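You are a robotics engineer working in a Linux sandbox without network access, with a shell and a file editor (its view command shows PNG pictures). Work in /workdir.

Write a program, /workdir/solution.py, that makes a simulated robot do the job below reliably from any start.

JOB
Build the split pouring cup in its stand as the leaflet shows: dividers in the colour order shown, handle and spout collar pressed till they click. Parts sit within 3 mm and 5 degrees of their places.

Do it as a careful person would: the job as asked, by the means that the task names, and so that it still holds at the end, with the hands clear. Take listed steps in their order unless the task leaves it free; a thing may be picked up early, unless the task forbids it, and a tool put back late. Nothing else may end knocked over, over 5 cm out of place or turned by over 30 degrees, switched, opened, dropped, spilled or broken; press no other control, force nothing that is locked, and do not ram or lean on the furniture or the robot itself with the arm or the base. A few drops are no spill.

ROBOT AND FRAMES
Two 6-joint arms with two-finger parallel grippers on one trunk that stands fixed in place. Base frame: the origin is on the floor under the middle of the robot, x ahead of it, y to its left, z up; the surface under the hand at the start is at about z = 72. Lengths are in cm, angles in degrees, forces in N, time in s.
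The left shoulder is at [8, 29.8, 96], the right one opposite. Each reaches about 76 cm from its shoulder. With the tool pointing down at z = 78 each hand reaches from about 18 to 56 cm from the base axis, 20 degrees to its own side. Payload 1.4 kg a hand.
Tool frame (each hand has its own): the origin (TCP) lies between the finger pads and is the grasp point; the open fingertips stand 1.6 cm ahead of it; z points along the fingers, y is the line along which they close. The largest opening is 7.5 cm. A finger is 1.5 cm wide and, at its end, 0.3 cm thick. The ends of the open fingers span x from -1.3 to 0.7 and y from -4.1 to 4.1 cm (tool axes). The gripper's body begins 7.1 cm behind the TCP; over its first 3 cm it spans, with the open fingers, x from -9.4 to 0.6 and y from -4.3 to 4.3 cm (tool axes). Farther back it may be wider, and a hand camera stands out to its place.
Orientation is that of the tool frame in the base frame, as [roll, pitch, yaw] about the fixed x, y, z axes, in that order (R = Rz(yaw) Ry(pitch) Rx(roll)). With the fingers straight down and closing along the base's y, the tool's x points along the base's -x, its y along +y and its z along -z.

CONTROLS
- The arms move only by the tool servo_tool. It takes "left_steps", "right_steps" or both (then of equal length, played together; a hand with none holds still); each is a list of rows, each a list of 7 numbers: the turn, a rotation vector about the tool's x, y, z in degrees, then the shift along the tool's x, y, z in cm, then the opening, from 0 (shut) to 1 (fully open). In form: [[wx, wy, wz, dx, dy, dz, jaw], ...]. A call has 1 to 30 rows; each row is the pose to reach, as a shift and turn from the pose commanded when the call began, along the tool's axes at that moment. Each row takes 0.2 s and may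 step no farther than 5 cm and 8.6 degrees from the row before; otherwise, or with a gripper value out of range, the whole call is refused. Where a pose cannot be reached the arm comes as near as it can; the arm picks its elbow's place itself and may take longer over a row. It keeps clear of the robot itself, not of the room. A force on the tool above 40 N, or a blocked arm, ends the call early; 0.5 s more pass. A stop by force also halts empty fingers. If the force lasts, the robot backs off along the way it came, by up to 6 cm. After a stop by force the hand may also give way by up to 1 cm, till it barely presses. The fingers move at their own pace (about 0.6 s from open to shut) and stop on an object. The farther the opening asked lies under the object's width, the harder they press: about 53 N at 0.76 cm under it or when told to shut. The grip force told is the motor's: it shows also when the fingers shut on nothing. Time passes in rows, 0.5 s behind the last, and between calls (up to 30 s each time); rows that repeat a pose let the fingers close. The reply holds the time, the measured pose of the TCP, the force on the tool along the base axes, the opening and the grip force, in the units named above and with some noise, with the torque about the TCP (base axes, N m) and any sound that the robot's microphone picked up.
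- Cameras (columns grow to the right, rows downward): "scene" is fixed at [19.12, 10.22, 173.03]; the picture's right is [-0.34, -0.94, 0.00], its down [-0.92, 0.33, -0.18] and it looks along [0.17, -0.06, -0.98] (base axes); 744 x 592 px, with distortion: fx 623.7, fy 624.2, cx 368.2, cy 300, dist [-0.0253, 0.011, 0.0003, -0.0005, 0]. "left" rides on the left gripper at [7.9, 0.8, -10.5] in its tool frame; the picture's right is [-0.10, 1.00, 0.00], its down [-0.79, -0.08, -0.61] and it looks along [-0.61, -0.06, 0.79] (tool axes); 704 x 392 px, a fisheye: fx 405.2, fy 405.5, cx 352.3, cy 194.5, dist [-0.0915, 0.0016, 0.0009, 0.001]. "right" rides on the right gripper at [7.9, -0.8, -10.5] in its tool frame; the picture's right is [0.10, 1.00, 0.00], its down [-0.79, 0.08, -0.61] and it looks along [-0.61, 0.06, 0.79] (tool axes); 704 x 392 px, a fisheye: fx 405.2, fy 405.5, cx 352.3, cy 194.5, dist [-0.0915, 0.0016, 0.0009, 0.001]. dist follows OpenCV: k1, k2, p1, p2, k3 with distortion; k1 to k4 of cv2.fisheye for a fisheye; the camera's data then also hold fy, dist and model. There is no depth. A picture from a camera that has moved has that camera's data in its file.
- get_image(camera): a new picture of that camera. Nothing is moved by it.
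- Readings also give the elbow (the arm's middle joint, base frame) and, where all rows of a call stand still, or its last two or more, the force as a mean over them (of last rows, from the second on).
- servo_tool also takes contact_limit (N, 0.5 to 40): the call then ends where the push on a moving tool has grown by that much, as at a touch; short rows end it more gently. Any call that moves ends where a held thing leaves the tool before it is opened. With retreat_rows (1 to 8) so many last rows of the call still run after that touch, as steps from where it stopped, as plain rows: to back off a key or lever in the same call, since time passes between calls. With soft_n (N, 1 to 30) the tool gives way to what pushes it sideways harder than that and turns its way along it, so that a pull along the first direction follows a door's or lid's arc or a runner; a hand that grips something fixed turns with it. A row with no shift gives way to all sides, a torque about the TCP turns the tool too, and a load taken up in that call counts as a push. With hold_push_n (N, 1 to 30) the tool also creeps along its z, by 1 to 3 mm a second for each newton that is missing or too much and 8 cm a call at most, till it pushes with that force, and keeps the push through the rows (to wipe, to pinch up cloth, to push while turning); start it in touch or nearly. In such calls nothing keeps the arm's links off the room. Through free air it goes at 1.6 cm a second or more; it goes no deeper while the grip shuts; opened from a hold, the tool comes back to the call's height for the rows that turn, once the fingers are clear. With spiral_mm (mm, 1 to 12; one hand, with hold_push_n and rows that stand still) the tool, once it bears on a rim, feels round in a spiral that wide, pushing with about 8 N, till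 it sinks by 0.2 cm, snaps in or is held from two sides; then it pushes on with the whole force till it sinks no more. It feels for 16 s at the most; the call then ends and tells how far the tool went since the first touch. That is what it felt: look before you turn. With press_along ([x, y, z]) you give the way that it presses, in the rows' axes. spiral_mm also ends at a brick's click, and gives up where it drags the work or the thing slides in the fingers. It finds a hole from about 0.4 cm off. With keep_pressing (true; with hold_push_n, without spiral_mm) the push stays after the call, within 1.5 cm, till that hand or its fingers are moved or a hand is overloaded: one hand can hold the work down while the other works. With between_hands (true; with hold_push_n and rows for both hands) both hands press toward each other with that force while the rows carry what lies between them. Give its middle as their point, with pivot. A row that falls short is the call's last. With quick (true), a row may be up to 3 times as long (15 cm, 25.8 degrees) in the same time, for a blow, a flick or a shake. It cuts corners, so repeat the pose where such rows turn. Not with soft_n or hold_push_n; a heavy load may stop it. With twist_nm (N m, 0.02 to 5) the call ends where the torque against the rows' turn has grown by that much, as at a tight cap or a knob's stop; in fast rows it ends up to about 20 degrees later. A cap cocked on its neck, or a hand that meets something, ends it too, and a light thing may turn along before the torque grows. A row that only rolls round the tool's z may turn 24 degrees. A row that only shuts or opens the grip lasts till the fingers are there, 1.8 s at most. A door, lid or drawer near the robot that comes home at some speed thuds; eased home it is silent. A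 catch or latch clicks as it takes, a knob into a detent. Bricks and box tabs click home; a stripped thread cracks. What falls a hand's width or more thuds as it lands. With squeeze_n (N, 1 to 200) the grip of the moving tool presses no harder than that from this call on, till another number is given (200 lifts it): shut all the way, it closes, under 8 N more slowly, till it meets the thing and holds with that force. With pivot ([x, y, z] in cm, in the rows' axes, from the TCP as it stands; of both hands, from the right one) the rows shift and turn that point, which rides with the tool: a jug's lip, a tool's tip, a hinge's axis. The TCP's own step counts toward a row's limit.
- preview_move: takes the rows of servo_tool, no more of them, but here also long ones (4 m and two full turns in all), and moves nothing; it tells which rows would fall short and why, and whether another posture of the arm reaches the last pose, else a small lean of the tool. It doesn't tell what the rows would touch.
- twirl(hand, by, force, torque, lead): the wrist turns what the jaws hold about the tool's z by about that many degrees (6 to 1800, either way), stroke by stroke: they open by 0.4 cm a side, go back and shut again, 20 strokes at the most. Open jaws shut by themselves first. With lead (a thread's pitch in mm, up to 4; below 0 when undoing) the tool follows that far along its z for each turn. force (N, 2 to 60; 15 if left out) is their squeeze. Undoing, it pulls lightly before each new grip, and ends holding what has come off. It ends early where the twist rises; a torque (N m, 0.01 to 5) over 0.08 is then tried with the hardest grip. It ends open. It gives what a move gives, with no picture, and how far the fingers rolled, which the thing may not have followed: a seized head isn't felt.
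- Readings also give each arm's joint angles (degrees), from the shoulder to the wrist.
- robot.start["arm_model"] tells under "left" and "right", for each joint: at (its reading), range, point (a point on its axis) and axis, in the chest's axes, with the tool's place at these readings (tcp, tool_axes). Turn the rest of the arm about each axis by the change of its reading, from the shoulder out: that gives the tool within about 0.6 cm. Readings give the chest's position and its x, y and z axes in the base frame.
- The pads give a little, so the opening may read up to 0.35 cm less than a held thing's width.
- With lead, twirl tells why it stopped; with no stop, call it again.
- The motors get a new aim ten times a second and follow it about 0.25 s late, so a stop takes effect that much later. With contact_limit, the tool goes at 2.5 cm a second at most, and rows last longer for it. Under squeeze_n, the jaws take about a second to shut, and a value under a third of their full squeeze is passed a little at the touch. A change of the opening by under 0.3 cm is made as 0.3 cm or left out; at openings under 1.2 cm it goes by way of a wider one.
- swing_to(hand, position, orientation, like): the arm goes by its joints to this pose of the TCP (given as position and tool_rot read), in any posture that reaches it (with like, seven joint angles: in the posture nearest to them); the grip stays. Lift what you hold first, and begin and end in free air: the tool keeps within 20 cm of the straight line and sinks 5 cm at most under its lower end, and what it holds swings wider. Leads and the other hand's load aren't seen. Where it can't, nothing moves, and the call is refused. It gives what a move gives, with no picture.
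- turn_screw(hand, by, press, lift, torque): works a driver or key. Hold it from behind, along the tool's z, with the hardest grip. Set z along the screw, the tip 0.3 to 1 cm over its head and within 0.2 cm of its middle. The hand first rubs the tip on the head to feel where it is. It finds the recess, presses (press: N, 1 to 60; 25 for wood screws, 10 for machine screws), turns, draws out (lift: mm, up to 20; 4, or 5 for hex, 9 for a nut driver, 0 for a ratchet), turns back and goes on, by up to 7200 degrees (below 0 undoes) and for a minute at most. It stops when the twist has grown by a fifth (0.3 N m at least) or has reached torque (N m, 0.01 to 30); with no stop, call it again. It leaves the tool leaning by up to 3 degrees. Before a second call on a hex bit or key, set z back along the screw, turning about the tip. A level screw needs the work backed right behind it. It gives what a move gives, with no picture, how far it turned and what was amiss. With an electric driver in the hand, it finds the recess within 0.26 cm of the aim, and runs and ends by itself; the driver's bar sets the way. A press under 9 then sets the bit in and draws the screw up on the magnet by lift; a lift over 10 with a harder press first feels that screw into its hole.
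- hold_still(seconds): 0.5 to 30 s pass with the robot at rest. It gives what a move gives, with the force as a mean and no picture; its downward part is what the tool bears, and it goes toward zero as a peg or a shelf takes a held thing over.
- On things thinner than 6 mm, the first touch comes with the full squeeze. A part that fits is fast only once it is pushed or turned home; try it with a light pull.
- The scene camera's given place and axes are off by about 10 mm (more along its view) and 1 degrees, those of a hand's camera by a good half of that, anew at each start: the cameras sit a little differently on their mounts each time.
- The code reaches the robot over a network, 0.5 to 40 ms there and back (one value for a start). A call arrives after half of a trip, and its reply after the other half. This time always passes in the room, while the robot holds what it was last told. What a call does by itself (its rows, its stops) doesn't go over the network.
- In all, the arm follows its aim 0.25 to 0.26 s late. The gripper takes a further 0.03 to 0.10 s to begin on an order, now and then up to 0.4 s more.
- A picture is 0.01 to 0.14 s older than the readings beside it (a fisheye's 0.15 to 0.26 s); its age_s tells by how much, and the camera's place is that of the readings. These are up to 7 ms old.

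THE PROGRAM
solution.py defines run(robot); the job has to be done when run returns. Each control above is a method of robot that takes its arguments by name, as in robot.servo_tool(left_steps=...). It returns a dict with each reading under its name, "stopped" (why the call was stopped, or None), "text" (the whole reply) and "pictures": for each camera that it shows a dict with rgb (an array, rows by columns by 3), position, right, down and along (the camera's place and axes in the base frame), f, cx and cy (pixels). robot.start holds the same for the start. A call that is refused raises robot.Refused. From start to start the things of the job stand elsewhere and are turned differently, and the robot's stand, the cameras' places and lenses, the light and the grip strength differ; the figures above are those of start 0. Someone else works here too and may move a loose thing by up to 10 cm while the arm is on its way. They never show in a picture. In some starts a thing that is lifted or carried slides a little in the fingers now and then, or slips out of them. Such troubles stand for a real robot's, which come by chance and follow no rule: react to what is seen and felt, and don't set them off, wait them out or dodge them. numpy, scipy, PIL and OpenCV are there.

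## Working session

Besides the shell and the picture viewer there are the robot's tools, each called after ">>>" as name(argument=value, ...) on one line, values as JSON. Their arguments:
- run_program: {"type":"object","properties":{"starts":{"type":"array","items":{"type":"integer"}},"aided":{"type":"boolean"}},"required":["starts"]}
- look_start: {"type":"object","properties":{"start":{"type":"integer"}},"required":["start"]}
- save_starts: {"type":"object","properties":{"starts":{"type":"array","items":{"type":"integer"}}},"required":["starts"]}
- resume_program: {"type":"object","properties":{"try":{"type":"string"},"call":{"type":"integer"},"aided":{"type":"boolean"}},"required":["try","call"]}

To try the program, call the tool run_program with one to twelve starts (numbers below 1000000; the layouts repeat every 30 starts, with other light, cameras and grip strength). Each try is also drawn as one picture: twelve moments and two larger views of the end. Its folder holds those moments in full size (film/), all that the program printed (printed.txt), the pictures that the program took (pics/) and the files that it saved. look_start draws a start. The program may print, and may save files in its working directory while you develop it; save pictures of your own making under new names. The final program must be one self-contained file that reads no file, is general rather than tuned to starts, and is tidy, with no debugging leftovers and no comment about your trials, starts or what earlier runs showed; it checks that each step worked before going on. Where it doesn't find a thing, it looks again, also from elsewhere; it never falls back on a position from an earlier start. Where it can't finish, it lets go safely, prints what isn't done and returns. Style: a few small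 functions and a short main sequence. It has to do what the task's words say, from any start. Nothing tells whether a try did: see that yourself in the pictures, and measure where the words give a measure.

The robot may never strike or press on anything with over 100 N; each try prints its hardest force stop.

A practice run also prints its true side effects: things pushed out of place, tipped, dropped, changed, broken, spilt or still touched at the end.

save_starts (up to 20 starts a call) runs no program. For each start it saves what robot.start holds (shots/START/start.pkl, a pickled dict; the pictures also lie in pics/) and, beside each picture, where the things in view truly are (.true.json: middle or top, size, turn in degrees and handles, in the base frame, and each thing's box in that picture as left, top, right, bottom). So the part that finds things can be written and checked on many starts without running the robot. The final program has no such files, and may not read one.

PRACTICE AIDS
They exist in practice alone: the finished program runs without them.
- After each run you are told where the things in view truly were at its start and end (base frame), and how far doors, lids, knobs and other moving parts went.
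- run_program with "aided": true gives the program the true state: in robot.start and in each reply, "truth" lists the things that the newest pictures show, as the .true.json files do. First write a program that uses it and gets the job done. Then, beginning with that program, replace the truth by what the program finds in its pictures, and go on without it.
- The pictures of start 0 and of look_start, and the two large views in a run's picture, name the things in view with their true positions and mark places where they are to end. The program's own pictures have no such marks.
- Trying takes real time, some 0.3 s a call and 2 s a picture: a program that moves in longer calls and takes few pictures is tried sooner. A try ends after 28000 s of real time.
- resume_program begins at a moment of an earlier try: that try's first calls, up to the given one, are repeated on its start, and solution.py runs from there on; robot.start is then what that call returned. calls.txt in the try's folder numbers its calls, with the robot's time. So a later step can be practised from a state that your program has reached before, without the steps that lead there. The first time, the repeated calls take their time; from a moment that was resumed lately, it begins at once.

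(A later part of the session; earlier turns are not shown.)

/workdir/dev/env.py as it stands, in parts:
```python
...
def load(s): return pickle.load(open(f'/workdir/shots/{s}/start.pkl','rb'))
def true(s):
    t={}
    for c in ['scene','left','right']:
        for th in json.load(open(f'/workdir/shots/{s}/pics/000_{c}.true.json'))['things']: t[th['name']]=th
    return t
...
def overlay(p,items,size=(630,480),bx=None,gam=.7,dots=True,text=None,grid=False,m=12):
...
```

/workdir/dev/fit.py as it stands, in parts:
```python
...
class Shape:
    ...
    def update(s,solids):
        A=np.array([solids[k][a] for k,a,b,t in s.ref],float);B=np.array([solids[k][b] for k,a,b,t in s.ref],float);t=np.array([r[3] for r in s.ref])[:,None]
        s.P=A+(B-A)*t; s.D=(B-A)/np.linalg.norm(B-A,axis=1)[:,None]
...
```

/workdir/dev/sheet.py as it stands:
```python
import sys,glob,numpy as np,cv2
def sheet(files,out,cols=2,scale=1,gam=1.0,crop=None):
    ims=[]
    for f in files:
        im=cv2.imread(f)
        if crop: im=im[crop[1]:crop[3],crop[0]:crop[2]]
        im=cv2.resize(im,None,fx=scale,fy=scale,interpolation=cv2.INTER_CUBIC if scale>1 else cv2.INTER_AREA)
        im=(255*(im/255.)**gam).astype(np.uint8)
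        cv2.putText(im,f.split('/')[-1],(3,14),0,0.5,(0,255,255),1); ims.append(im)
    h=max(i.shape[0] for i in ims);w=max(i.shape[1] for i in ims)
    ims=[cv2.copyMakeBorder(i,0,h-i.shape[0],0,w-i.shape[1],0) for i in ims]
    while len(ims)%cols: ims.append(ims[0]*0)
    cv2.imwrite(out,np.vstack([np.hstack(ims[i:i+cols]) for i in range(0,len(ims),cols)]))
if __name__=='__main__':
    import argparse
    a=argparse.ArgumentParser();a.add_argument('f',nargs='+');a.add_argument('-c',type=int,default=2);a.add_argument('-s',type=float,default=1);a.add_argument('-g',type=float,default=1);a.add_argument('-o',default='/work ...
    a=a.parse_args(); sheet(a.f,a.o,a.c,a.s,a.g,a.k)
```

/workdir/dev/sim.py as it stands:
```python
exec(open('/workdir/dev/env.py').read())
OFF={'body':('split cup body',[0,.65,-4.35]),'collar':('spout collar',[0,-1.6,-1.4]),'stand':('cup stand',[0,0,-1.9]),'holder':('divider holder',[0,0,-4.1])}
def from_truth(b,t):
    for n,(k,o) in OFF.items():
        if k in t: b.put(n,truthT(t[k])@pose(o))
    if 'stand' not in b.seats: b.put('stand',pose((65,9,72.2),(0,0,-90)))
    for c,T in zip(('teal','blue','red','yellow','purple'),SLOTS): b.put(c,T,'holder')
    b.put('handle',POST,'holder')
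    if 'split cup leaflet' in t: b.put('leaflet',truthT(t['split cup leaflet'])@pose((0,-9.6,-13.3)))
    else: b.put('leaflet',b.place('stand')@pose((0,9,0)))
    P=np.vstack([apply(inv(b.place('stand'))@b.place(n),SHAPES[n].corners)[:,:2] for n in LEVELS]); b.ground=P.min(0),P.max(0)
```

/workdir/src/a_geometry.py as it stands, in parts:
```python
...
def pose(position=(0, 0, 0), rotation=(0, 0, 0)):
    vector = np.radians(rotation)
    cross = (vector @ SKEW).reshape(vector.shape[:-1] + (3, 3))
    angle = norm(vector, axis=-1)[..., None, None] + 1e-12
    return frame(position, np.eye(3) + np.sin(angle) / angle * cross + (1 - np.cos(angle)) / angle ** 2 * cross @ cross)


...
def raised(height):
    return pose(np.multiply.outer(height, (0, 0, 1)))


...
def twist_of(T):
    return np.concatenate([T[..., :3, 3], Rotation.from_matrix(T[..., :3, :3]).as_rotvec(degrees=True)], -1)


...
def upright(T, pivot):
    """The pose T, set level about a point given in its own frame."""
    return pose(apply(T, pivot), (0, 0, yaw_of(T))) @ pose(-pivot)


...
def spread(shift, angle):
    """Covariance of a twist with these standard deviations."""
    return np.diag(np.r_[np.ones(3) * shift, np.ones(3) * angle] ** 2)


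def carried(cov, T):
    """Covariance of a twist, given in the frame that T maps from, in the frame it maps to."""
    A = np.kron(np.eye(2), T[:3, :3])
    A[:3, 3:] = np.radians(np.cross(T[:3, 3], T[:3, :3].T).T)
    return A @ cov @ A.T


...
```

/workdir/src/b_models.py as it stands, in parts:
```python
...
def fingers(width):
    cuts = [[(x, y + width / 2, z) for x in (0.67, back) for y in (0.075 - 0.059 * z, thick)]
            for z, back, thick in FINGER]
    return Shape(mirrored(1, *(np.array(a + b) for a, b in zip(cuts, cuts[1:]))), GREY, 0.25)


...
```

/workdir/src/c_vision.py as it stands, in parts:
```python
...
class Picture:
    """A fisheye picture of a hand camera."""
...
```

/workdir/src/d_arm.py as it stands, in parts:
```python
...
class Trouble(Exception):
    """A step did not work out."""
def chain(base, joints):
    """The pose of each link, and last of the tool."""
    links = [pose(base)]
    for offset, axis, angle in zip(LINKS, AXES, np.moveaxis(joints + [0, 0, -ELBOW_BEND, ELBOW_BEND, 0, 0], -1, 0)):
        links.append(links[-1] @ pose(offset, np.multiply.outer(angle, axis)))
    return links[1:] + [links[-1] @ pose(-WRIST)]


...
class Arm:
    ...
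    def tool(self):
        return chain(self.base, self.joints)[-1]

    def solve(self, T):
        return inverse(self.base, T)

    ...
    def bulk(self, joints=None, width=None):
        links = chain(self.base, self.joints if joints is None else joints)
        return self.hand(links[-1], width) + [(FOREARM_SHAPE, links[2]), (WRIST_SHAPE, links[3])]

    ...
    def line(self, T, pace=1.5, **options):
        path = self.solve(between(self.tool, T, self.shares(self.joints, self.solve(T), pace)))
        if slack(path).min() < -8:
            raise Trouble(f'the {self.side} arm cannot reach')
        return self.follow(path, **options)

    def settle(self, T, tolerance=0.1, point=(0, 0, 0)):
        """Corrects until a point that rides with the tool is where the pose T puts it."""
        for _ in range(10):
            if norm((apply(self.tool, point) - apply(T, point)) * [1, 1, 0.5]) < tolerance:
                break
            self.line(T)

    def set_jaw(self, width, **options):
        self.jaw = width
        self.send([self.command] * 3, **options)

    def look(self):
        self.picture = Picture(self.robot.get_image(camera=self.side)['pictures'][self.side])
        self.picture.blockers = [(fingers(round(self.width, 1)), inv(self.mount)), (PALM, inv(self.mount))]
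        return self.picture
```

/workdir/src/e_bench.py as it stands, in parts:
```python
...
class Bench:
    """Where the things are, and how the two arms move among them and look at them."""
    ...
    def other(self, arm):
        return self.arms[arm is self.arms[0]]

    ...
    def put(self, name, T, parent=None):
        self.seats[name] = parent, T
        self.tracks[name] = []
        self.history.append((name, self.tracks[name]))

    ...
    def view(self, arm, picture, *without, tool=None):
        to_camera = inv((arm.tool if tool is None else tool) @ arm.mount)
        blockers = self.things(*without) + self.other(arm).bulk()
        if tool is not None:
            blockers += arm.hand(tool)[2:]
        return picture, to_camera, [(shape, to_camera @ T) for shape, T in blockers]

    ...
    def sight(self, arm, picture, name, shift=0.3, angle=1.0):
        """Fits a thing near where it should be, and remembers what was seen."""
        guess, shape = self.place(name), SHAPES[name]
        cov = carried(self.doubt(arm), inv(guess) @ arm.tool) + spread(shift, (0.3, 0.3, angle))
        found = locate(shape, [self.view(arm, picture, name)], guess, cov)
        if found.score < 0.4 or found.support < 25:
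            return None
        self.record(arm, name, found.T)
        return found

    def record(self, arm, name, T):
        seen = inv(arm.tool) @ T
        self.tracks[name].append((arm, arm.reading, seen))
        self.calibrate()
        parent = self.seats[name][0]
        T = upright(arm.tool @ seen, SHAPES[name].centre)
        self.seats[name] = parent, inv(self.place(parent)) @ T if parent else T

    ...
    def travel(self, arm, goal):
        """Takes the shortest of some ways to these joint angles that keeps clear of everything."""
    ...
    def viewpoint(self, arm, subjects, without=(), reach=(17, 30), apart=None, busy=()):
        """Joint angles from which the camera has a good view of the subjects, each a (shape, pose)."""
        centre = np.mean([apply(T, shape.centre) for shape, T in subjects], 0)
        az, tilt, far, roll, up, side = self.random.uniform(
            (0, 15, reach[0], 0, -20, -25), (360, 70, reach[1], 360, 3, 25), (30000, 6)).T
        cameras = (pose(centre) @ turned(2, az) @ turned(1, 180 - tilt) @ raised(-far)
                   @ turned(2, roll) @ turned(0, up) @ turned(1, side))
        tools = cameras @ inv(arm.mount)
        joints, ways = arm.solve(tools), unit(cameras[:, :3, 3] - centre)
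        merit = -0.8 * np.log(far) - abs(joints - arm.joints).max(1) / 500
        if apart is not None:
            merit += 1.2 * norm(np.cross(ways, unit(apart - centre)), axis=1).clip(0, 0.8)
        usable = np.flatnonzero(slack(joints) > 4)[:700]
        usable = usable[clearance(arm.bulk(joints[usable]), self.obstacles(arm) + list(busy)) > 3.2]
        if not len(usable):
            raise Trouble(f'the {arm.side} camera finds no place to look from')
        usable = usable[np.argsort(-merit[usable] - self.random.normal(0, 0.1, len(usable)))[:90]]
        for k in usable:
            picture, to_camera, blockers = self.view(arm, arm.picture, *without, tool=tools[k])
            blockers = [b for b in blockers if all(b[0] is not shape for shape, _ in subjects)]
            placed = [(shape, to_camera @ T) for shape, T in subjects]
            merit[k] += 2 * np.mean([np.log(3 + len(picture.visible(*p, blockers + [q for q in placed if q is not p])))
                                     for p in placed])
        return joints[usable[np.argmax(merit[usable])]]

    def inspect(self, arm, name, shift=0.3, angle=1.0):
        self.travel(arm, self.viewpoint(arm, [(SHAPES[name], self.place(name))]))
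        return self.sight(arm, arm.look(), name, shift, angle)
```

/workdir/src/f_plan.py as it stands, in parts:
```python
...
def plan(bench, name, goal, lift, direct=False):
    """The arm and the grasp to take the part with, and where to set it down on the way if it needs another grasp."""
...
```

>>> run_program(starts=[25], aided=true)

```text
start 25: the program ran to its end; ended at 72 s after 34 calls; force stops 0; side effects: none; picture: runs/010_start25/film.png
truly, at the start (base frame, cm): split cup body middle [62.3, 11.1, 76.2], turned -75.0 degrees; blue divider middle [40.2, 13.1, 77.5], turned -116.0 degrees; yellow divider middle [37.1, 6.6, 77.5], turned -116.0 degrees; purple divider middle [35.6, 3.4, 77.5], turned -116.0 degrees; teal divider middle [41.8, 16.3, 77.5], turned -116.0 degrees; red divider middle [38.7, 9.8, 77.5], turned -116.0 degrees; cup handle middle [33.6, -0.9, 78.1], turned -116.0 degrees; spout collar middle [55.1, 26.3, 73.4], turned -56.0 degrees; divider holder middle [37.6, 7.5, 76.1], turned -116.0 degrees; cup stand middle [49.1, -1.0, 74.1], turned -135.0 degrees; yellow painting t-shirt middle [18.7, -33.5, 72.2], its own corners (two of the hem, then the upper outer ends) [[23.3, -61.6, 72.2], [46.8, -38.1, 72.2], [28.4, -7.5, 72.3], [-7.3, -43.2, 72.3]], the middle of its top edge [4.3, -19.2, 72.2], 100% lying open
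truly, at the end (base frame, cm): split cup body middle [62.3, 11.1, 76.2], turned -75.0 degrees; blue divider middle [40.2, 13.1, 77.5], turned -116.0 degrees; yellow divider middle [37.1, 6.6, 77.5], turned -116.0 degrees; purple divider middle [35.5, 3.4, 77.5], turned -116.0 degrees; teal divider middle [41.8, 16.3, 77.5], turned -116.0 degrees; red divider middle [38.6, 9.9, 77.5], turned -116.0 degrees; cup handle middle [33.6, -0.9, 78.1], turned -116.0 degrees; spout collar middle [55.1, 26.3, 73.4], turned -56.0 degrees; cup stand middle [49.1, -1.0, 74.1], turned -135.0 degrees; divider holder middle [37.5, 7.5, 76.1], turned -116.0 degrees; split cup leaflet middle [70.8, -7.8, 85.3], turned -137.0 degrees; yellow painting t-shirt middle [18.7, -33.5, 72.2], its own corners (two of the hem, then the upper outer ends) [[23.3, -61.6, 72.2], [46.8, -38.1, 72.2], [28.4, -7.5, 72.3], [-7.3, -43.2, 72.3]], the middle of its top edge [4.3, -19.2, 72.2], 100% lying open
stand (273, np.float64(0.66)) [ 1.71 -0.7   0.04  0.    0.   -2.21] [ 0.    0.37  0.26  3.27 -0.69  0.5 ]
holder (158, np.float64(0.66)) [ 0.72 -1.65 -0.08  0.    0.   -1.07] [ 0.    0.33  0.19  3.11 -0.51  1.37]
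body (273, np.float64(0.7)) [ 0.13 -1.42 -0.04  0.    0.   -0.63] [ 0.    0.29  0.18  3.17 -0.56  1.56]
collar (348, np.float64(0.53)) [-0.59 -1.36  0.09  0.    0.   -0.5 ] [ 0.    0.35  0.18  3.12 -0.76  1.29]
touch [-0.32 -0.02 -0.21 -0.22 -0.78  0.1 ]
0 [-0.08  1.82  0.16 -0.14  0.2  -0.12] [0. 0. 0. 0. 0. 0.] [-0.7  0.5  3.2] [0.22 0.29 0.01] [0. 0. 0.]
[0, 0, -2] [-0.05  0.74  0.31  0.28  0.   -0.02] [ 0.03 -0.14  0.13  0.33 -0.05 -0.05] [0.2 0.1 0.7] [ 0.06  0.09 -0.06] [-0.13  0.12  0.04]
[0, 0, -4] [-0.1   1.43  0.5   0.45  0.11 -0.02] [ 0.08 -0.13  0.32  0.65 -0.13 -0.05] [0.2 0.  3.7] [ 0.28  0.26 -0.03] [-0.34  0.29 -0.09]
[0, 0, -7] [ 0.02  2.34  1.18  1.16  0.08 -0.11] [-0.04  0.02  0.23  0.69 -0.07  0.05] [ 1.1 -0.5  6.8] [ 0.28  0.29 -0.01] [-0.41  0.23 -0.17]
[0, 0, -10] [-0.09  3.28  1.81  1.85  0.24  0.  ] [ 0.07  0.15  0.18  0.73 -0.19 -0.06] [ 0.1 -0.2  8.2] [ 0.26  0.28 -0.05] [-0.4   0.31 -0.26]
[0, 0, -14] [0.01 4.61 2.52 2.88 0.27 0.01] [-0.03  0.23  0.24  0.69 -0.17 -0.07] [ 2.7 -1.1 13.5] [ 0.35  0.43 -0.04] [-0.49  0.27 -0.36]
[2, 0, -14] [ 0.33  4.33  2.12  0.58  1.25 -0.39] [ 0.09  0.25  0.22  0.63  0.11 -0.09] [-2.2  1.2 12.8] [ 0.3   0.44 -0.02] [-0.34  0.42 -0.36]
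[0, 2, -14] [ 0.47  4.66  3.01  4.16  1.75 -0.32] [ 0.1   0.38  0.07  1.19  0.01 -0.13] [-1.9 -0.6 12.6] [0.06 0.2  0.06] [-0.52  0.52 -0.43]
[-2, 0, -14] [-0.19  4.78  3.02  4.9  -0.82  0.34] [-0.27  0.32  0.16  1.02 -0.36  0.04] [ 2.2 -0.4 12.7] [ 0.27  0.31 -0.01] [-0.77  0.13 -0.42]
[0, -2, -14] [-0.34  4.37  2.29  1.14 -1.29  0.37] [-0.27  0.27  0.16  0.65 -0.28 -0.03] [-1.2  2.4 12.6] [ 0.33  0.3  -0.04] [-0.59  0.05 -0.35]
[0, 0, -7] [-0.06  2.24  1.34  1.    0.13  0.06] [ 0.04  0.13  0.06  0.85 -0.12 -0.12] [-2.1  1.7  6.3] [0.19 0.19 0.01] [-0.37  0.29 -0.2 ]
[0, 0, -2] [-0.05  0.64  0.42 -0.33 -0.11  0.04] [ 0.03 -0.04  0.01  0.94  0.06 -0.1 ] [ 2.9 -2.2  2.5] [ 0.15  0.1  -0.03] [-0.29  0.29 -0.04]
```

```bash
cd /workdir; python3 - <<'E'
exec(open('/workdir/dev/env.py').read())
L=pickle.load(open('runs/010_start25/log.pkl','rb')); base=np.array([6,30,96.]); D=[];Tq=[]
for c,q,F,M in L:
    links=np.array(chain(base,q)); ax=(links[:6,:3,:3]@AXES[...,None])[...,0]
    tau=-(np.cross(ax,links[6,:3,3]-links[:6,:3,3])@np.array(F)/100+ax@np.array(M)); D.append(np.radians(c-q)); Tq.append(tau)
D=np.array(D);Tq=np.array(Tq)
for j in range(6): p=np.polyfit(D[:,j],Tq[:,j],1); print(j,p,np.std(np.polyval(p,D[:,j])-Tq[:,j]))
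E
python3 dev/sheet.py runs/010_start25/{stand,holder,body,collar}.png -c 2
```

```text
0 [80.09 -0.03] 0.18109866764778004
1 [78.74 -0.36] 0.5957943459004758
2 [62.01  0.22] 0.6573673209726676
3 [ 7.87 -0.11] 0.42381037689667955
4 [ 9.33 -0.06] 0.051754807025110705
5 [13.31  0.03] 0.048033620323342
```

View /workdir/v/a.png

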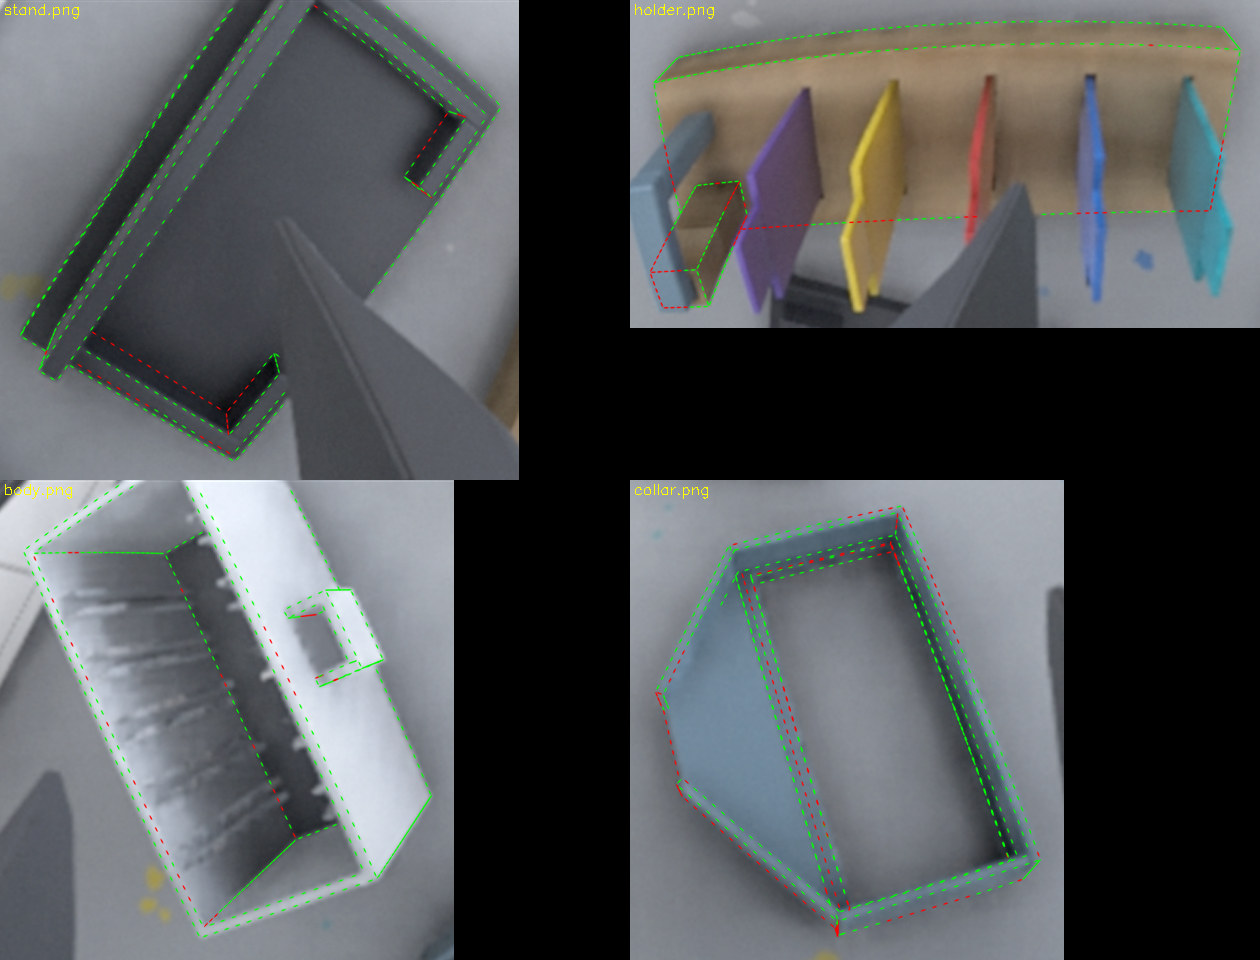

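```bash
cd /workdir; python3 - <<'E'
s=open('/workdir/src/e_bench.py').read()
s=s.replace("self.random.normal(0, 0.1, len(usable))","self.random.normal(0, 0.2, len(usable))").replace("merit[k] += 2 * np.mean","merit[k] += 2.5 * np.mean")
s+='''
    def check_hold(self, arm):
        """Finds how the part sits in the fingers."""
        cov = carried(spread((0.3, 0.1, 0.3), (2, 3, 2)), arm.grip)
        found = locate(SHAPES[arm.held], [(arm.look(), inv(arm.mount), ())], inv(arm.grip), cov)
        if found.score < 0.4:
            raise Trouble(f'the {arm.held} is not in the hand')
        arm.grip = inv(found.T)

    def observe(self, arm, target, busy, count):
        """With the other hand's camera, from so many sides, finds how the held part stands to the target."""
        eye, shape, views, apart = self.other(arm), SHAPES[arm.held], [], None
        part = arm.tool @ inv(arm.grip)
        guess = inv(self.place(target)) @ part
        for k in range(max(count, 1)):
            if count:
                subjects = [(shape, part), (SHAPES[target], self.place(target))]
                if k or eye.watching != target:
                    self.travel(eye, self.viewpoint(eye, subjects, apart=apart, busy=busy))
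                apart = (eye.tool @ eye.mount)[:3, 3]
            picture = eye.look()
            found = self.sight(eye, picture, target)
            if not found:
                raise Trouble(f'the {target} is not to be seen')
            _, to_camera, blockers = self.view(eye, picture)
            views.append((picture, inv(eye.mount) @ self.tracks[target][-1][2], [b for b in blockers if b[0] is not shape]))
        found = locate(shape, views, guess, spread(0.5, 1.2) if count else spread(0.15, 0.5))
        if found.score < 0.35:
            raise Trouble(f'the {arm.held} is not to be seen')
        place = self.place(target)
        place = pose(arm.tool[:3, 3] - (place @ found.T @ arm.grip)[:3, 3]) @ place
        self.shift(target, place)
        arm.grip = inv(place @ found.T) @ arm.tool
        return found
'''
s=s.replace('''        parent = self.seats[name][0]
        T = upright(arm.tool @ seen, SHAPES[name].centre)
        self.seats[name]''','''        self.shift(name, upright(arm.tool @ seen, SHAPES[name].centre))

    def shift(self, name, T):
        parent = self.seats[name][0]
        self.seats[name]''')
s=s.replace("if k or eye.watching != target:","if True:")
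open('/workdir/src/e_bench.py','w').write(s)
E
cat > src/g_handle.py <<'E'
# ---------------------------------------------------------------- handling

def pick(bench, arm, name, grasp):
    arm.set_jaw(grasp.opening)
    bench.travel(arm, arm.solve(bench.place(name) @ grasp.take @ raised(-BACK_OFF)))
    if not bench.sight(arm, arm.look(), name, 0.4, 2):
        raise Trouble(f'the {name} is not where it was')
    T = bench.place(name) @ grasp.take
    arm.settle(T @ raised(-BACK_OFF), 0.15)
    arm.line(T)
    arm.settle(T, 0.2)
    arm.set_jaw(0, squeeze_n=20 if grasp.thickness > 3 else 200)
    arm.held, arm.grip = name, grasp.T
    del bench.seats[name]
    arm.line(raised(LIFTS[name]) @ arm.tool, free=False)
    bench.check_hold(arm)


def release(bench, arm, opening, parent=None):
    place = upright(arm.tool @ inv(arm.grip), SHAPES[arm.held].centre)
    arm.line(arm.tool, free=False)
    arm.set_jaw(opening)
    bench.put(arm.held, inv(bench.place(parent)) @ place if parent else place, parent)
    arm.held = None
    arm.line(arm.tool @ raised(-BACK_OFF), free=False)
E
cat >> dev/sim.py <<'E'
LOG=[]; NAMES={id(v):k for k,v in SHAPES.items()}
_locate=locate
def locate(shape,views,guess,cov,tries=4):
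    f=_locate(shape,views,guess,cov,tries); n=NAMES.get(id(shape))
    if n:
        for p,tc,bl in views:
            k=len(LOG); LOG.append(dict(name=n,data=p.data,T=tc@f.T,guess=tc@guess,cov=cov,own=[(s.solids,T) for s,T in p.blockers],bl=[(s.solids,T) for s,T in bl],score=f.score,nv=len(views)))
            old=p.blockers; p.blockers=old+list(bl); cv2.imwrite('f%03d_%s.png'%(k,n),overlay(p,[(shape,tc@f.T)],text='%d %.2f'%(f.support,f.score),m=25)); p.blockers=old
        print('   f%03d %s %d %.2f'%(k,n,f.support,f.score),twist_of(inv(guess)@f.T))
    return f
_init=Picture.__init__
def _pinit(self,data): _init(self,data); self.data={k:v for k,v in data.items()}
Picture.__init__=_pinit
CALLS=[0]; TRUTH={}
class Spy:
    def __init__(self,r): self.r=r; self.start=r.start
    def __getattr__(self,n):
        f=getattr(self.r,n)
        if not callable(f) or n=='Refused': return f
        def g(**kw):
            rep=f(**kw); CALLS[0]+=1
            for t in rep.get('truth') or []: TRUTH[t['name']]=t
            txt=rep.get('text','')
            for l in txt.split('\n'):
                if not l.startswith(('t:','left_','right_','chest','truth')) and l.strip() and n!='get_image': print('   <%d>'%CALLS[0],l[:200])
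            return rep
        return g
def save(b,tag):
    st=dict(seats=b.seats,calls=CALLS[0],ground=getattr(b,'ground',None),hist=[(n,[(b.arms.index(a),r,s) for a,r,s in t]) for n,t in b.history],
        arms=[{k:v for k,v in a.__dict__.items() if k not in('robot','picture')}|{'pic':a.picture.data} for a in b.arms],extra={k:v for k,v in b.__dict__.items() if k not in('arms','seats','history','tracks','random','robot')})
    pickle.dump(st,open('ck_%s.pkl'%tag,'wb')); print('== checkpoint',tag,'call',CALLS[0])
def restore(robot,f):
    st=pickle.load(open(f,'rb')); b=Bench.__new__(Bench); b.arms=[]; CALLS[0]=st['calls']; b.robot=robot
    for d in st['arms']:
        a=Arm.__new__(Arm); a.__dict__.update(d); a.robot=robot; a.picture=Picture(d['pic']); a.picture.blockers=[(fingers(round(a.width,1)),inv(a.mount)),(PALM,inv(a.mount))]; b.arms.append(a)
    b.__dict__.update(st['extra']); b.random=np.random.default_rng(0); b.seats=st['seats']; b.history=[(n,[(b.arms[a],r,s) for a,r,s in t]) for n,t in st['hist']]; b.tracks=dict(b.history); return b
def dump(): pickle.dump(LOG,open('log.pkl','wb'))
E
cat > solution.py <<'E'
exec(open('/workdir/dev/sim.py').read())
def rel(b,arm,target,seat): return twist_of(inv(b.place(target)@seat)@arm.tool@inv(arm.grip))
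def insert(b,arm,target,seat,entry,opening,force=0):
    goal=lambda h: b.place(target)@raised(h)@seat@arm.grip
    tip=lambda: inv(arm.grip)[:3,3]
    b.travel(arm,arm.solve(goal(entry+1.5))); arm.line(goal(entry+.8)); arm.settle(goal(entry+.8),.2,tip())
    b.check_hold(arm)
    busy=arm.bulk(arm.solve(goal(0)))
    b.observe(arm,target,busy,2); print('rel',rel(b,arm,target,seat))
    arm.settle(goal(entry+.4),.07,tip()); print('read',rel(b,arm,target,seat))
    b.observe(arm,target,busy,0); print('rel',rel(b,arm,target,seat))
    save(b,'hover_'+arm.held)
    arm.settle(goal(entry+.3),.07,tip()); print('read',rel(b,arm,target,seat))
    for h in (entry-.4,entry-1.2,-.6):
        arm.line(goal(h),free=False); print('down',h,rel(b,arm,target,seat))
    b.observe(arm,target,busy,0); print('rel',rel(b,arm,target,seat))
    release(b,arm,opening,target)
def run(robot):
  try:
    robot=Spy(robot)
    b=Bench(robot); from_truth(b,{**true(25),**{t['name']:t for t in robot.start['truth']},'split cup leaflet':dict(centre=[70.8,-7.8,85.3],yaw=-137)})
    L,R=b.arms
    for n in ('stand','holder'): b.inspect(R,n,.7,2)
    b.travel(R,REST)
    for n in ('stand','holder','collar','body'): b.inspect(L,n,.7,2)
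    print(L.offsets,R.offsets)
    arm,g,st=plan(b,'body',b.place('stand')@BODY_SEAT,4.5)
    pick(b,arm,'body',g); print(arm.width); save(b,'picked')
    insert(b,arm,'stand',BODY_SEAT,3.05,g.opening)
    b.sight(R,R.look(),'body'); print(twist_of(b.seats['body'][1])); save(b,'body')
    arm,g,st=plan(b,'blue',b.place('body')@GROOVES[0],9.5,True)
    b.travel(R,REST)
    pick(b,arm,'blue',g); print(arm.width); save(b,'picked2')
    insert(b,arm,'body',GROOVES[0],8.08,g.opening)
    b.sight(R,R.look(),'blue'); print(twist_of(b.seats['blue'][1])); save(b,'blue')
  finally: dump()
E
```

```text
(no output)
```

>>> run_program(starts=[25], aided=true)

```text
start 25: the program crashed; ended at 80 s after 35 calls; force stops 0; side effects: sc cup is still touched; picture: runs/011_start25/film.png
truly, at the start (base frame, cm): split cup body middle [62.3, 11.1, 76.2], turned -75.0 degrees; blue divider middle [40.2, 13.1, 77.5], turned -116.0 degrees; yellow divider middle [37.1, 6.6, 77.5], turned -116.0 degrees; purple divider middle [35.6, 3.4, 77.5], turned -116.0 degrees; teal divider middle [41.8, 16.3, 77.5], turned -116.0 degrees; red divider middle [38.7, 9.8, 77.5], turned -116.0 degrees; cup handle middle [33.6, -0.9, 78.1], turned -116.0 degrees; spout collar middle [55.1, 26.3, 73.4], turned -56.0 degrees; divider holder middle [37.6, 7.5, 76.1], turned -116.0 degrees; cup stand middle [49.1, -1.0, 74.1], turned -135.0 degrees; yellow painting t-shirt middle [18.7, -33.5, 72.2], its own corners (two of the hem, then the upper outer ends) [[23.3, -61.6, 72.2], [46.8, -38.1, 72.2], [28.4, -7.5, 72.3], [-7.3, -43.2, 72.3]], the middle of its top edge [4.3, -19.2, 72.2], 100% lying open
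truly, at the end (base frame, cm): split cup body middle [48.4, -0.6, 81.1], turned -134.0 degrees; blue divider middle [40.2, 13.1, 77.5], turned -116.0 degrees; yellow divider middle [37.1, 6.6, 77.5], turned -116.0 degrees; purple divider middle [35.6, 3.4, 77.5], turned -116.0 degrees; teal divider middle [41.8, 16.3, 77.5], turned -116.0 degrees; red divider middle [38.7, 9.8, 77.5], turned -116.0 degrees; cup handle middle [33.6, -0.9, 78.1], turned -116.0 degrees; spout collar middle [55.1, 26.3, 73.4], turned -56.0 degrees; cup stand middle [49.1, -1.0, 74.1], turned -135.0 degrees; divider holder middle [37.6, 7.5, 76.1], turned -116.0 degrees; split cup leaflet middle [70.8, -7.8, 85.3], turned -137.0 degrees; yellow painting t-shirt middle [18.7, -33.5, 72.2], its own corners (two of the hem, then the upper outer ends) [[23.3, -61.6, 72.2], [46.8, -38.1, 72.2], [28.4, -7.5, 72.3], [-7.3, -43.2, 72.3]], the middle of its top edge [4.3, -19.2, 72.2], 100% lying open
left joints allow a turn about the tool's z of: [230.0, -10.0]
   <12> left joints allow a turn about the tool's z of: [220.0, -20.0]
   f004 collar 294 0.49 [-1.13 -1.26 -0.23 -0.55  1.2   0.27]
   <14> left joints allow a turn about the tool's z of: [230.0, -10.0]
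   f005 body 317 0.74 [-0.31 -1.23 -0.03  0.04 -0.16 -0.12]
[ 0.99  0.35  0.34  3.24 -0.89  1.4 ] [-0.54 -0.    0.18  3.13  0.6   0.85]
   <16> left joints allow a turn about the tool's z of: [230.0, -10.0]
   <17> left joints allow a turn about the tool's z of: [220.0, -10.0]
   <18> left joints allow a turn about the tool's z of: [150.0, -90.0]
   f006 body 248 0.74 [-0.38 -0.08 -0.17 -0.59  0.63 -0.24]
   <20> left joints allow a turn about the tool's z of: [150.0, -90.0]
   <21> left joints allow a turn about the tool's z of: [140.0, -90.0]
   <22> left joints allow a turn about the tool's z of: [140.0, -90.0]
   <23> left joints allow a turn about the tool's z of: [150.0, -90.0]
   f007 body 247 0.78 [-0.01  0.24  0.03 -0.06  0.08  0.31]
0.24
== checkpoint picked call 24
   <25> left joints allow a turn about the tool's z of: [140.0, -90.0]
   <26> left joints allow a turn about the tool's z of: [100.0, -140.0]
   <27> left joints allow a turn about the tool's z of: [100.0, -140.0]
   f008 body 244 0.78 [ 0.01 -0.01 -0.01 -0.06  0.1   0.17]
   <29> right joints allow a turn about the tool's z of: [50.0, -190.0]
   f009 stand 134 0.46 [-0.51 -0.05 -0.03  0.09  0.04 -0.15]
   <31> right joints allow a turn about the tool's z of: [60.0, -180.0]
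   <32> right joints allow a turn about the tool's z of: [190.0, -40.0]
   <33> right joints allow a turn about the tool's z of: [230.0, 0.0]
   <34> right joints allow a turn about the tool's z of: [230.0, -10.0]
   f010 stand 134 0.37 [ 0.25  0.46  0.03  0.75 -0.32 -0.1 ]
Traceback (most recent call last):
  File "solution.py", line 29, in run
    insert(b,arm,'stand',BODY_SEAT,3.05,g.opening)
    ~~~~~~^^^^^^^^^^^^^^^^^^^^^^^^^^^^^^^^^^^^^^^^
  File "solution.py", line 9, in insert
    b.observe(arm,target,busy,2); print('rel',rel(b,arm,target,seat))
    ~~~~~~~~~^^^^^^^^^^^^^^^^^^^
  File "/workdir/src/e_bench.py", line 155, in observe
    raise Trouble(f'the {target} is not to be seen')
<run_path>.Trouble: the stand is not to be seen
```

```bash
cd /workdir; sed -i "s/'chest','truth')) and l.strip()/'chest','truth','left joints','right joints')) and l.strip()/" dev/sim.py; python3 dev/sheet.py runs/011_start25/f00[4-9]*.png runs/011_start25/f010*.png $(ls runs/011_start25/pics/*.png | tail -2) -c 3 -s .8
```

```text
(no output)
```

View /workdir/v/a.png

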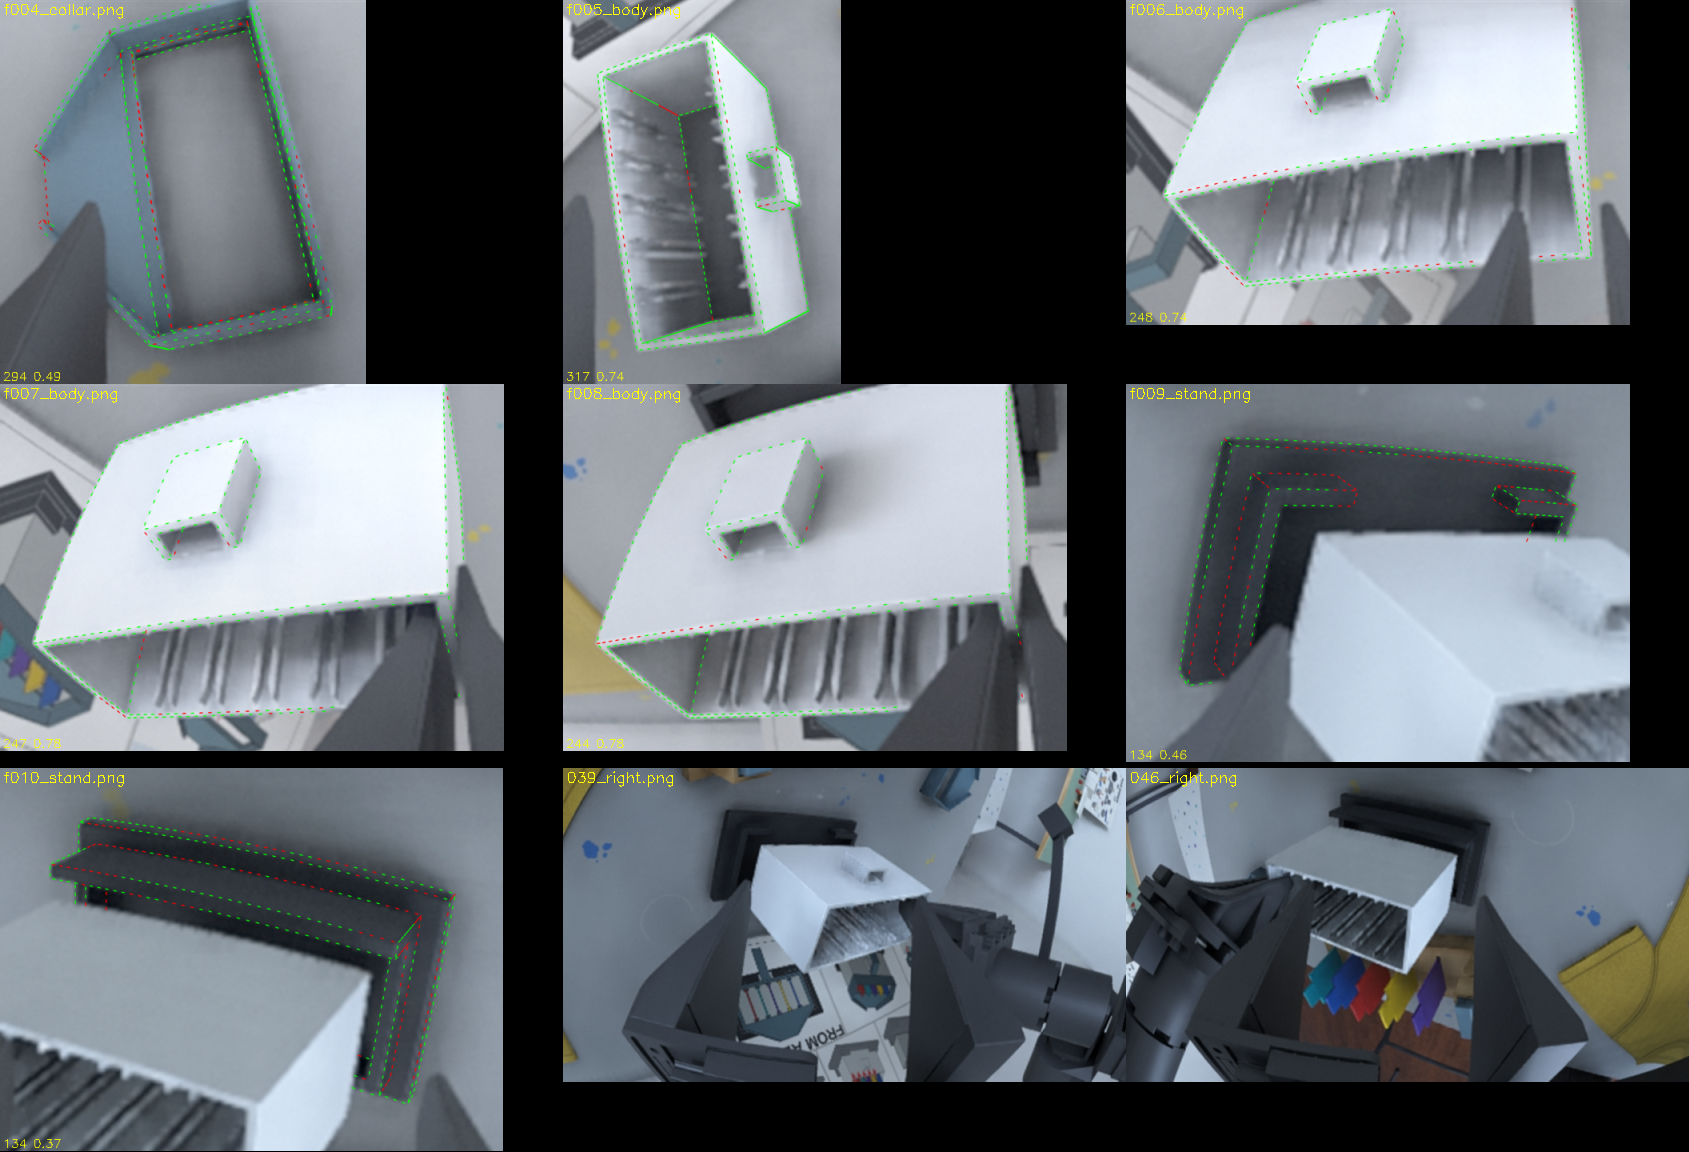

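```bash
cd /workdir; sed -i 's/found.score < 0.4 or found.support < 25/found.score < 0.28 or found.support < 15/' src/e_bench.py; python3 - <<'E'
s=open('/workdir/solution.py').read()
a=s.index("    b=Bench(robot)"); b=s.index("    insert(b,arm,'stand'")
s=s[:a]+"    b=restore(robot,'/workdir/runs/011_start25/ck_picked.pkl'); L,R=b.arms; arm=L\n"+s[b:].replace("3.05,g.opening","3.05,1.7")
open('/workdir/solution.py','w').write(s)
E
sed -n 22,27p runs/011_start25/calls.txt
```

```text
22 52.0 s servo_tool
23 53.7 s servo_tool
24 53.7 s get_image
25 55.4 s servo_tool
26 59.3 s servo_tool
27 60.3 s servo_tool
```

>>> resume_program(try="011_start25", call=24, aided=true)

```text
start 25: the program ran to its end; ended at 161 s after 78 calls; force stops 0; side effects: none; picture: runs/012_start25/film.png
truly, at the start (base frame, cm): split cup body middle [62.3, 11.1, 76.2], turned -75.0 degrees; blue divider middle [40.2, 13.1, 77.5], turned -116.0 degrees; yellow divider middle [37.1, 6.6, 77.5], turned -116.0 degrees; purple divider middle [35.6, 3.4, 77.5], turned -116.0 degrees; teal divider middle [41.8, 16.3, 77.5], turned -116.0 degrees; red divider middle [38.7, 9.8, 77.5], turned -116.0 degrees; cup handle middle [33.6, -0.9, 78.1], turned -116.0 degrees; spout collar middle [55.1, 26.3, 73.4], turned -56.0 degrees; divider holder middle [37.6, 7.5, 76.1], turned -116.0 degrees; cup stand middle [49.1, -1.0, 74.1], turned -135.0 degrees; yellow painting t-shirt middle [18.7, -33.5, 72.2], its own corners (two of the hem, then the upper outer ends) [[23.3, -61.6, 72.2], [46.8, -38.1, 72.2], [28.4, -7.5, 72.3], [-7.3, -43.2, 72.3]], the middle of its top edge [4.3, -19.2, 72.2], 100% lying open
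truly, at the end (base frame, cm): split cup body middle [48.7, -0.7, 77.4], turned -135.0 degrees; blue divider middle [51.9, 1.5, 78.5], turned -135.0 degrees; yellow divider middle [37.1, 6.5, 77.5], turned -116.0 degrees; purple divider middle [35.5, 3.3, 77.5], turned -116.0 degrees; teal divider middle [41.8, 16.2, 77.5], turned -116.0 degrees; red divider middle [38.7, 9.8, 77.5], turned -116.0 degrees; cup handle middle [33.6, -1.0, 78.1], turned -116.0 degrees; spout collar middle [55.1, 26.3, 73.4], turned -56.0 degrees; cup stand middle [49.1, -1.0, 74.1], turned -135.0 degrees; divider holder middle [37.5, 7.4, 76.1], turned -116.0 degrees; split cup leaflet middle [70.8, -7.8, 85.3], turned -137.0 degrees; yellow painting t-shirt middle [18.7, -33.5, 72.2], its own corners (two of the hem, then the upper outer ends) [[23.3, -61.6, 72.2], [46.8, -38.1, 72.2], [28.4, -7.5, 72.3], [-7.3, -43.2, 72.3]], the middle of its top edge [4.3, -19.2, 72.2], 100% lying open
   f000 body 246 0.79 [ 0.   -0.01 -0.   -0.03  0.12  0.17]
   f001 stand 205 0.58 [-0.4   0.37  0.18 -0.18  0.35 -0.78]
   f002 stand 141 0.45 [-0.01 -0.18 -0.16  0.36 -0.17  0.37]
   f004 body 410 0.60 [ 0.32 -0.25 -0.05 -0.36  0.23 -0.14]
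rel [ 0.15 -0.23  3.79 -0.42  0.73  0.23]
read [-0.02  0.18  3.57  0.28  0.2  -0.16]
   f005 stand 148 0.47 [ 0.22  0.   -0.13  0.35 -0.15  0.06]
   f006 body 243 0.67 [-0.06  0.17 -0.04 -0.17 -0.05 -0.04]
rel [-0.08  0.34  3.53  0.11  0.15 -0.2 ]
== checkpoint hover_body call 48
read [ 0.03  0.01  3.41 -0.   -0.02 -0.08]
down 2.65 [ 0.02 -0.18  2.42 -0.   -0.02  0.02]
down 1.8499999999999999 [ 0.05  0.16  2.13  0.51  0.23 -0.15]
down -0.6 [-0.06  0.03  0.11  0.4   0.14  0.01]
   f007 stand 127 0.46 [ 0.21  0.16 -0.09  0.7  -0.45 -0.  ]
   f008 body 232 0.69 [ 0.01 -0.02 -0.08 -0.53  0.24 -0.06]
rel [-0.05  0.01  0.04 -0.13  0.38 -0.05]
   f009 body 233 0.67 [ 0.24  0.16 -0.15 -0.11 -0.07  0.06]
[0.23 0.2  0.55 0.   0.   0.01]
== checkpoint body call 58
   f010 blue 40 0.50 [-0.32  0.35 -0.38  0.1   1.78  0.22]
   f011 blue 41 0.55 [ 0.07 -0.08 -0.02 -0.73 -0.32  0.29]
0.18
== checkpoint picked2 call 68
   f012 blue 46 0.61 [ 0.    0.06 -0.04  0.02  0.05 -0.05]
   f013 body 222 0.70 [-0.02 -0.24  0.06 -0.26 -0.08  0.23]
   f014 body 229 0.71 [-0.03  0.29  0.14  0.38  0.11 -0.36]
   f016 blue 120 0.52 [-0.1  -0.26  0.05 -0.22  0.78 -0.69]
rel [-0.09 -0.28  8.9  -0.33  0.74 -0.78]
read [-0.02  0.04  8.5   0.02  0.06  0.09]
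   f017 body 228 0.71 [-0.05 -0.16  0.12  0.18  0.05 -0.03]
   f018 blue 88 0.77 [ 0.27 -0.14  0.05 -0.25  0.43 -0.09]
rel [ 0.24 -0.11  8.55 -0.23  0.5   0.  ]
== checkpoint hover_blue call 85
read [-0.01 -0.03  8.4  -0.03 -0.07  0.06]
down 7.68 [ 0.08  0.09  7.78  0.17  0.11 -0.06]
down 6.88 [-0.07  0.13  7.04  0.18  0.18 -0.21]
down -0.6 [ 0.02  0.16  0.06  0.38  0.28 -0.07]
   f019 body 205 0.76 [ 0.26 -0.15  0.15  0.21 -0.33 -0.31]
   f020 blue 15 0.43 [-0.03 -0.08  0.02  0.11 -0.05  0.  ]
rel [-0.01  0.08  0.08  0.49  0.23 -0.07]
   f021 blue 27 0.45 [-0.33 -0.18 -0.28 -0.15  0.06  0.27]
[-4.11 -0.12  0.23  0.    0.    0.2 ]
== checkpoint blue call 102
```

```bash
cd /workdir; python3 dev/sheet.py runs/012_start25/f01[0-8]*.png -c 3 -s .9
```

```text
(no output)
```

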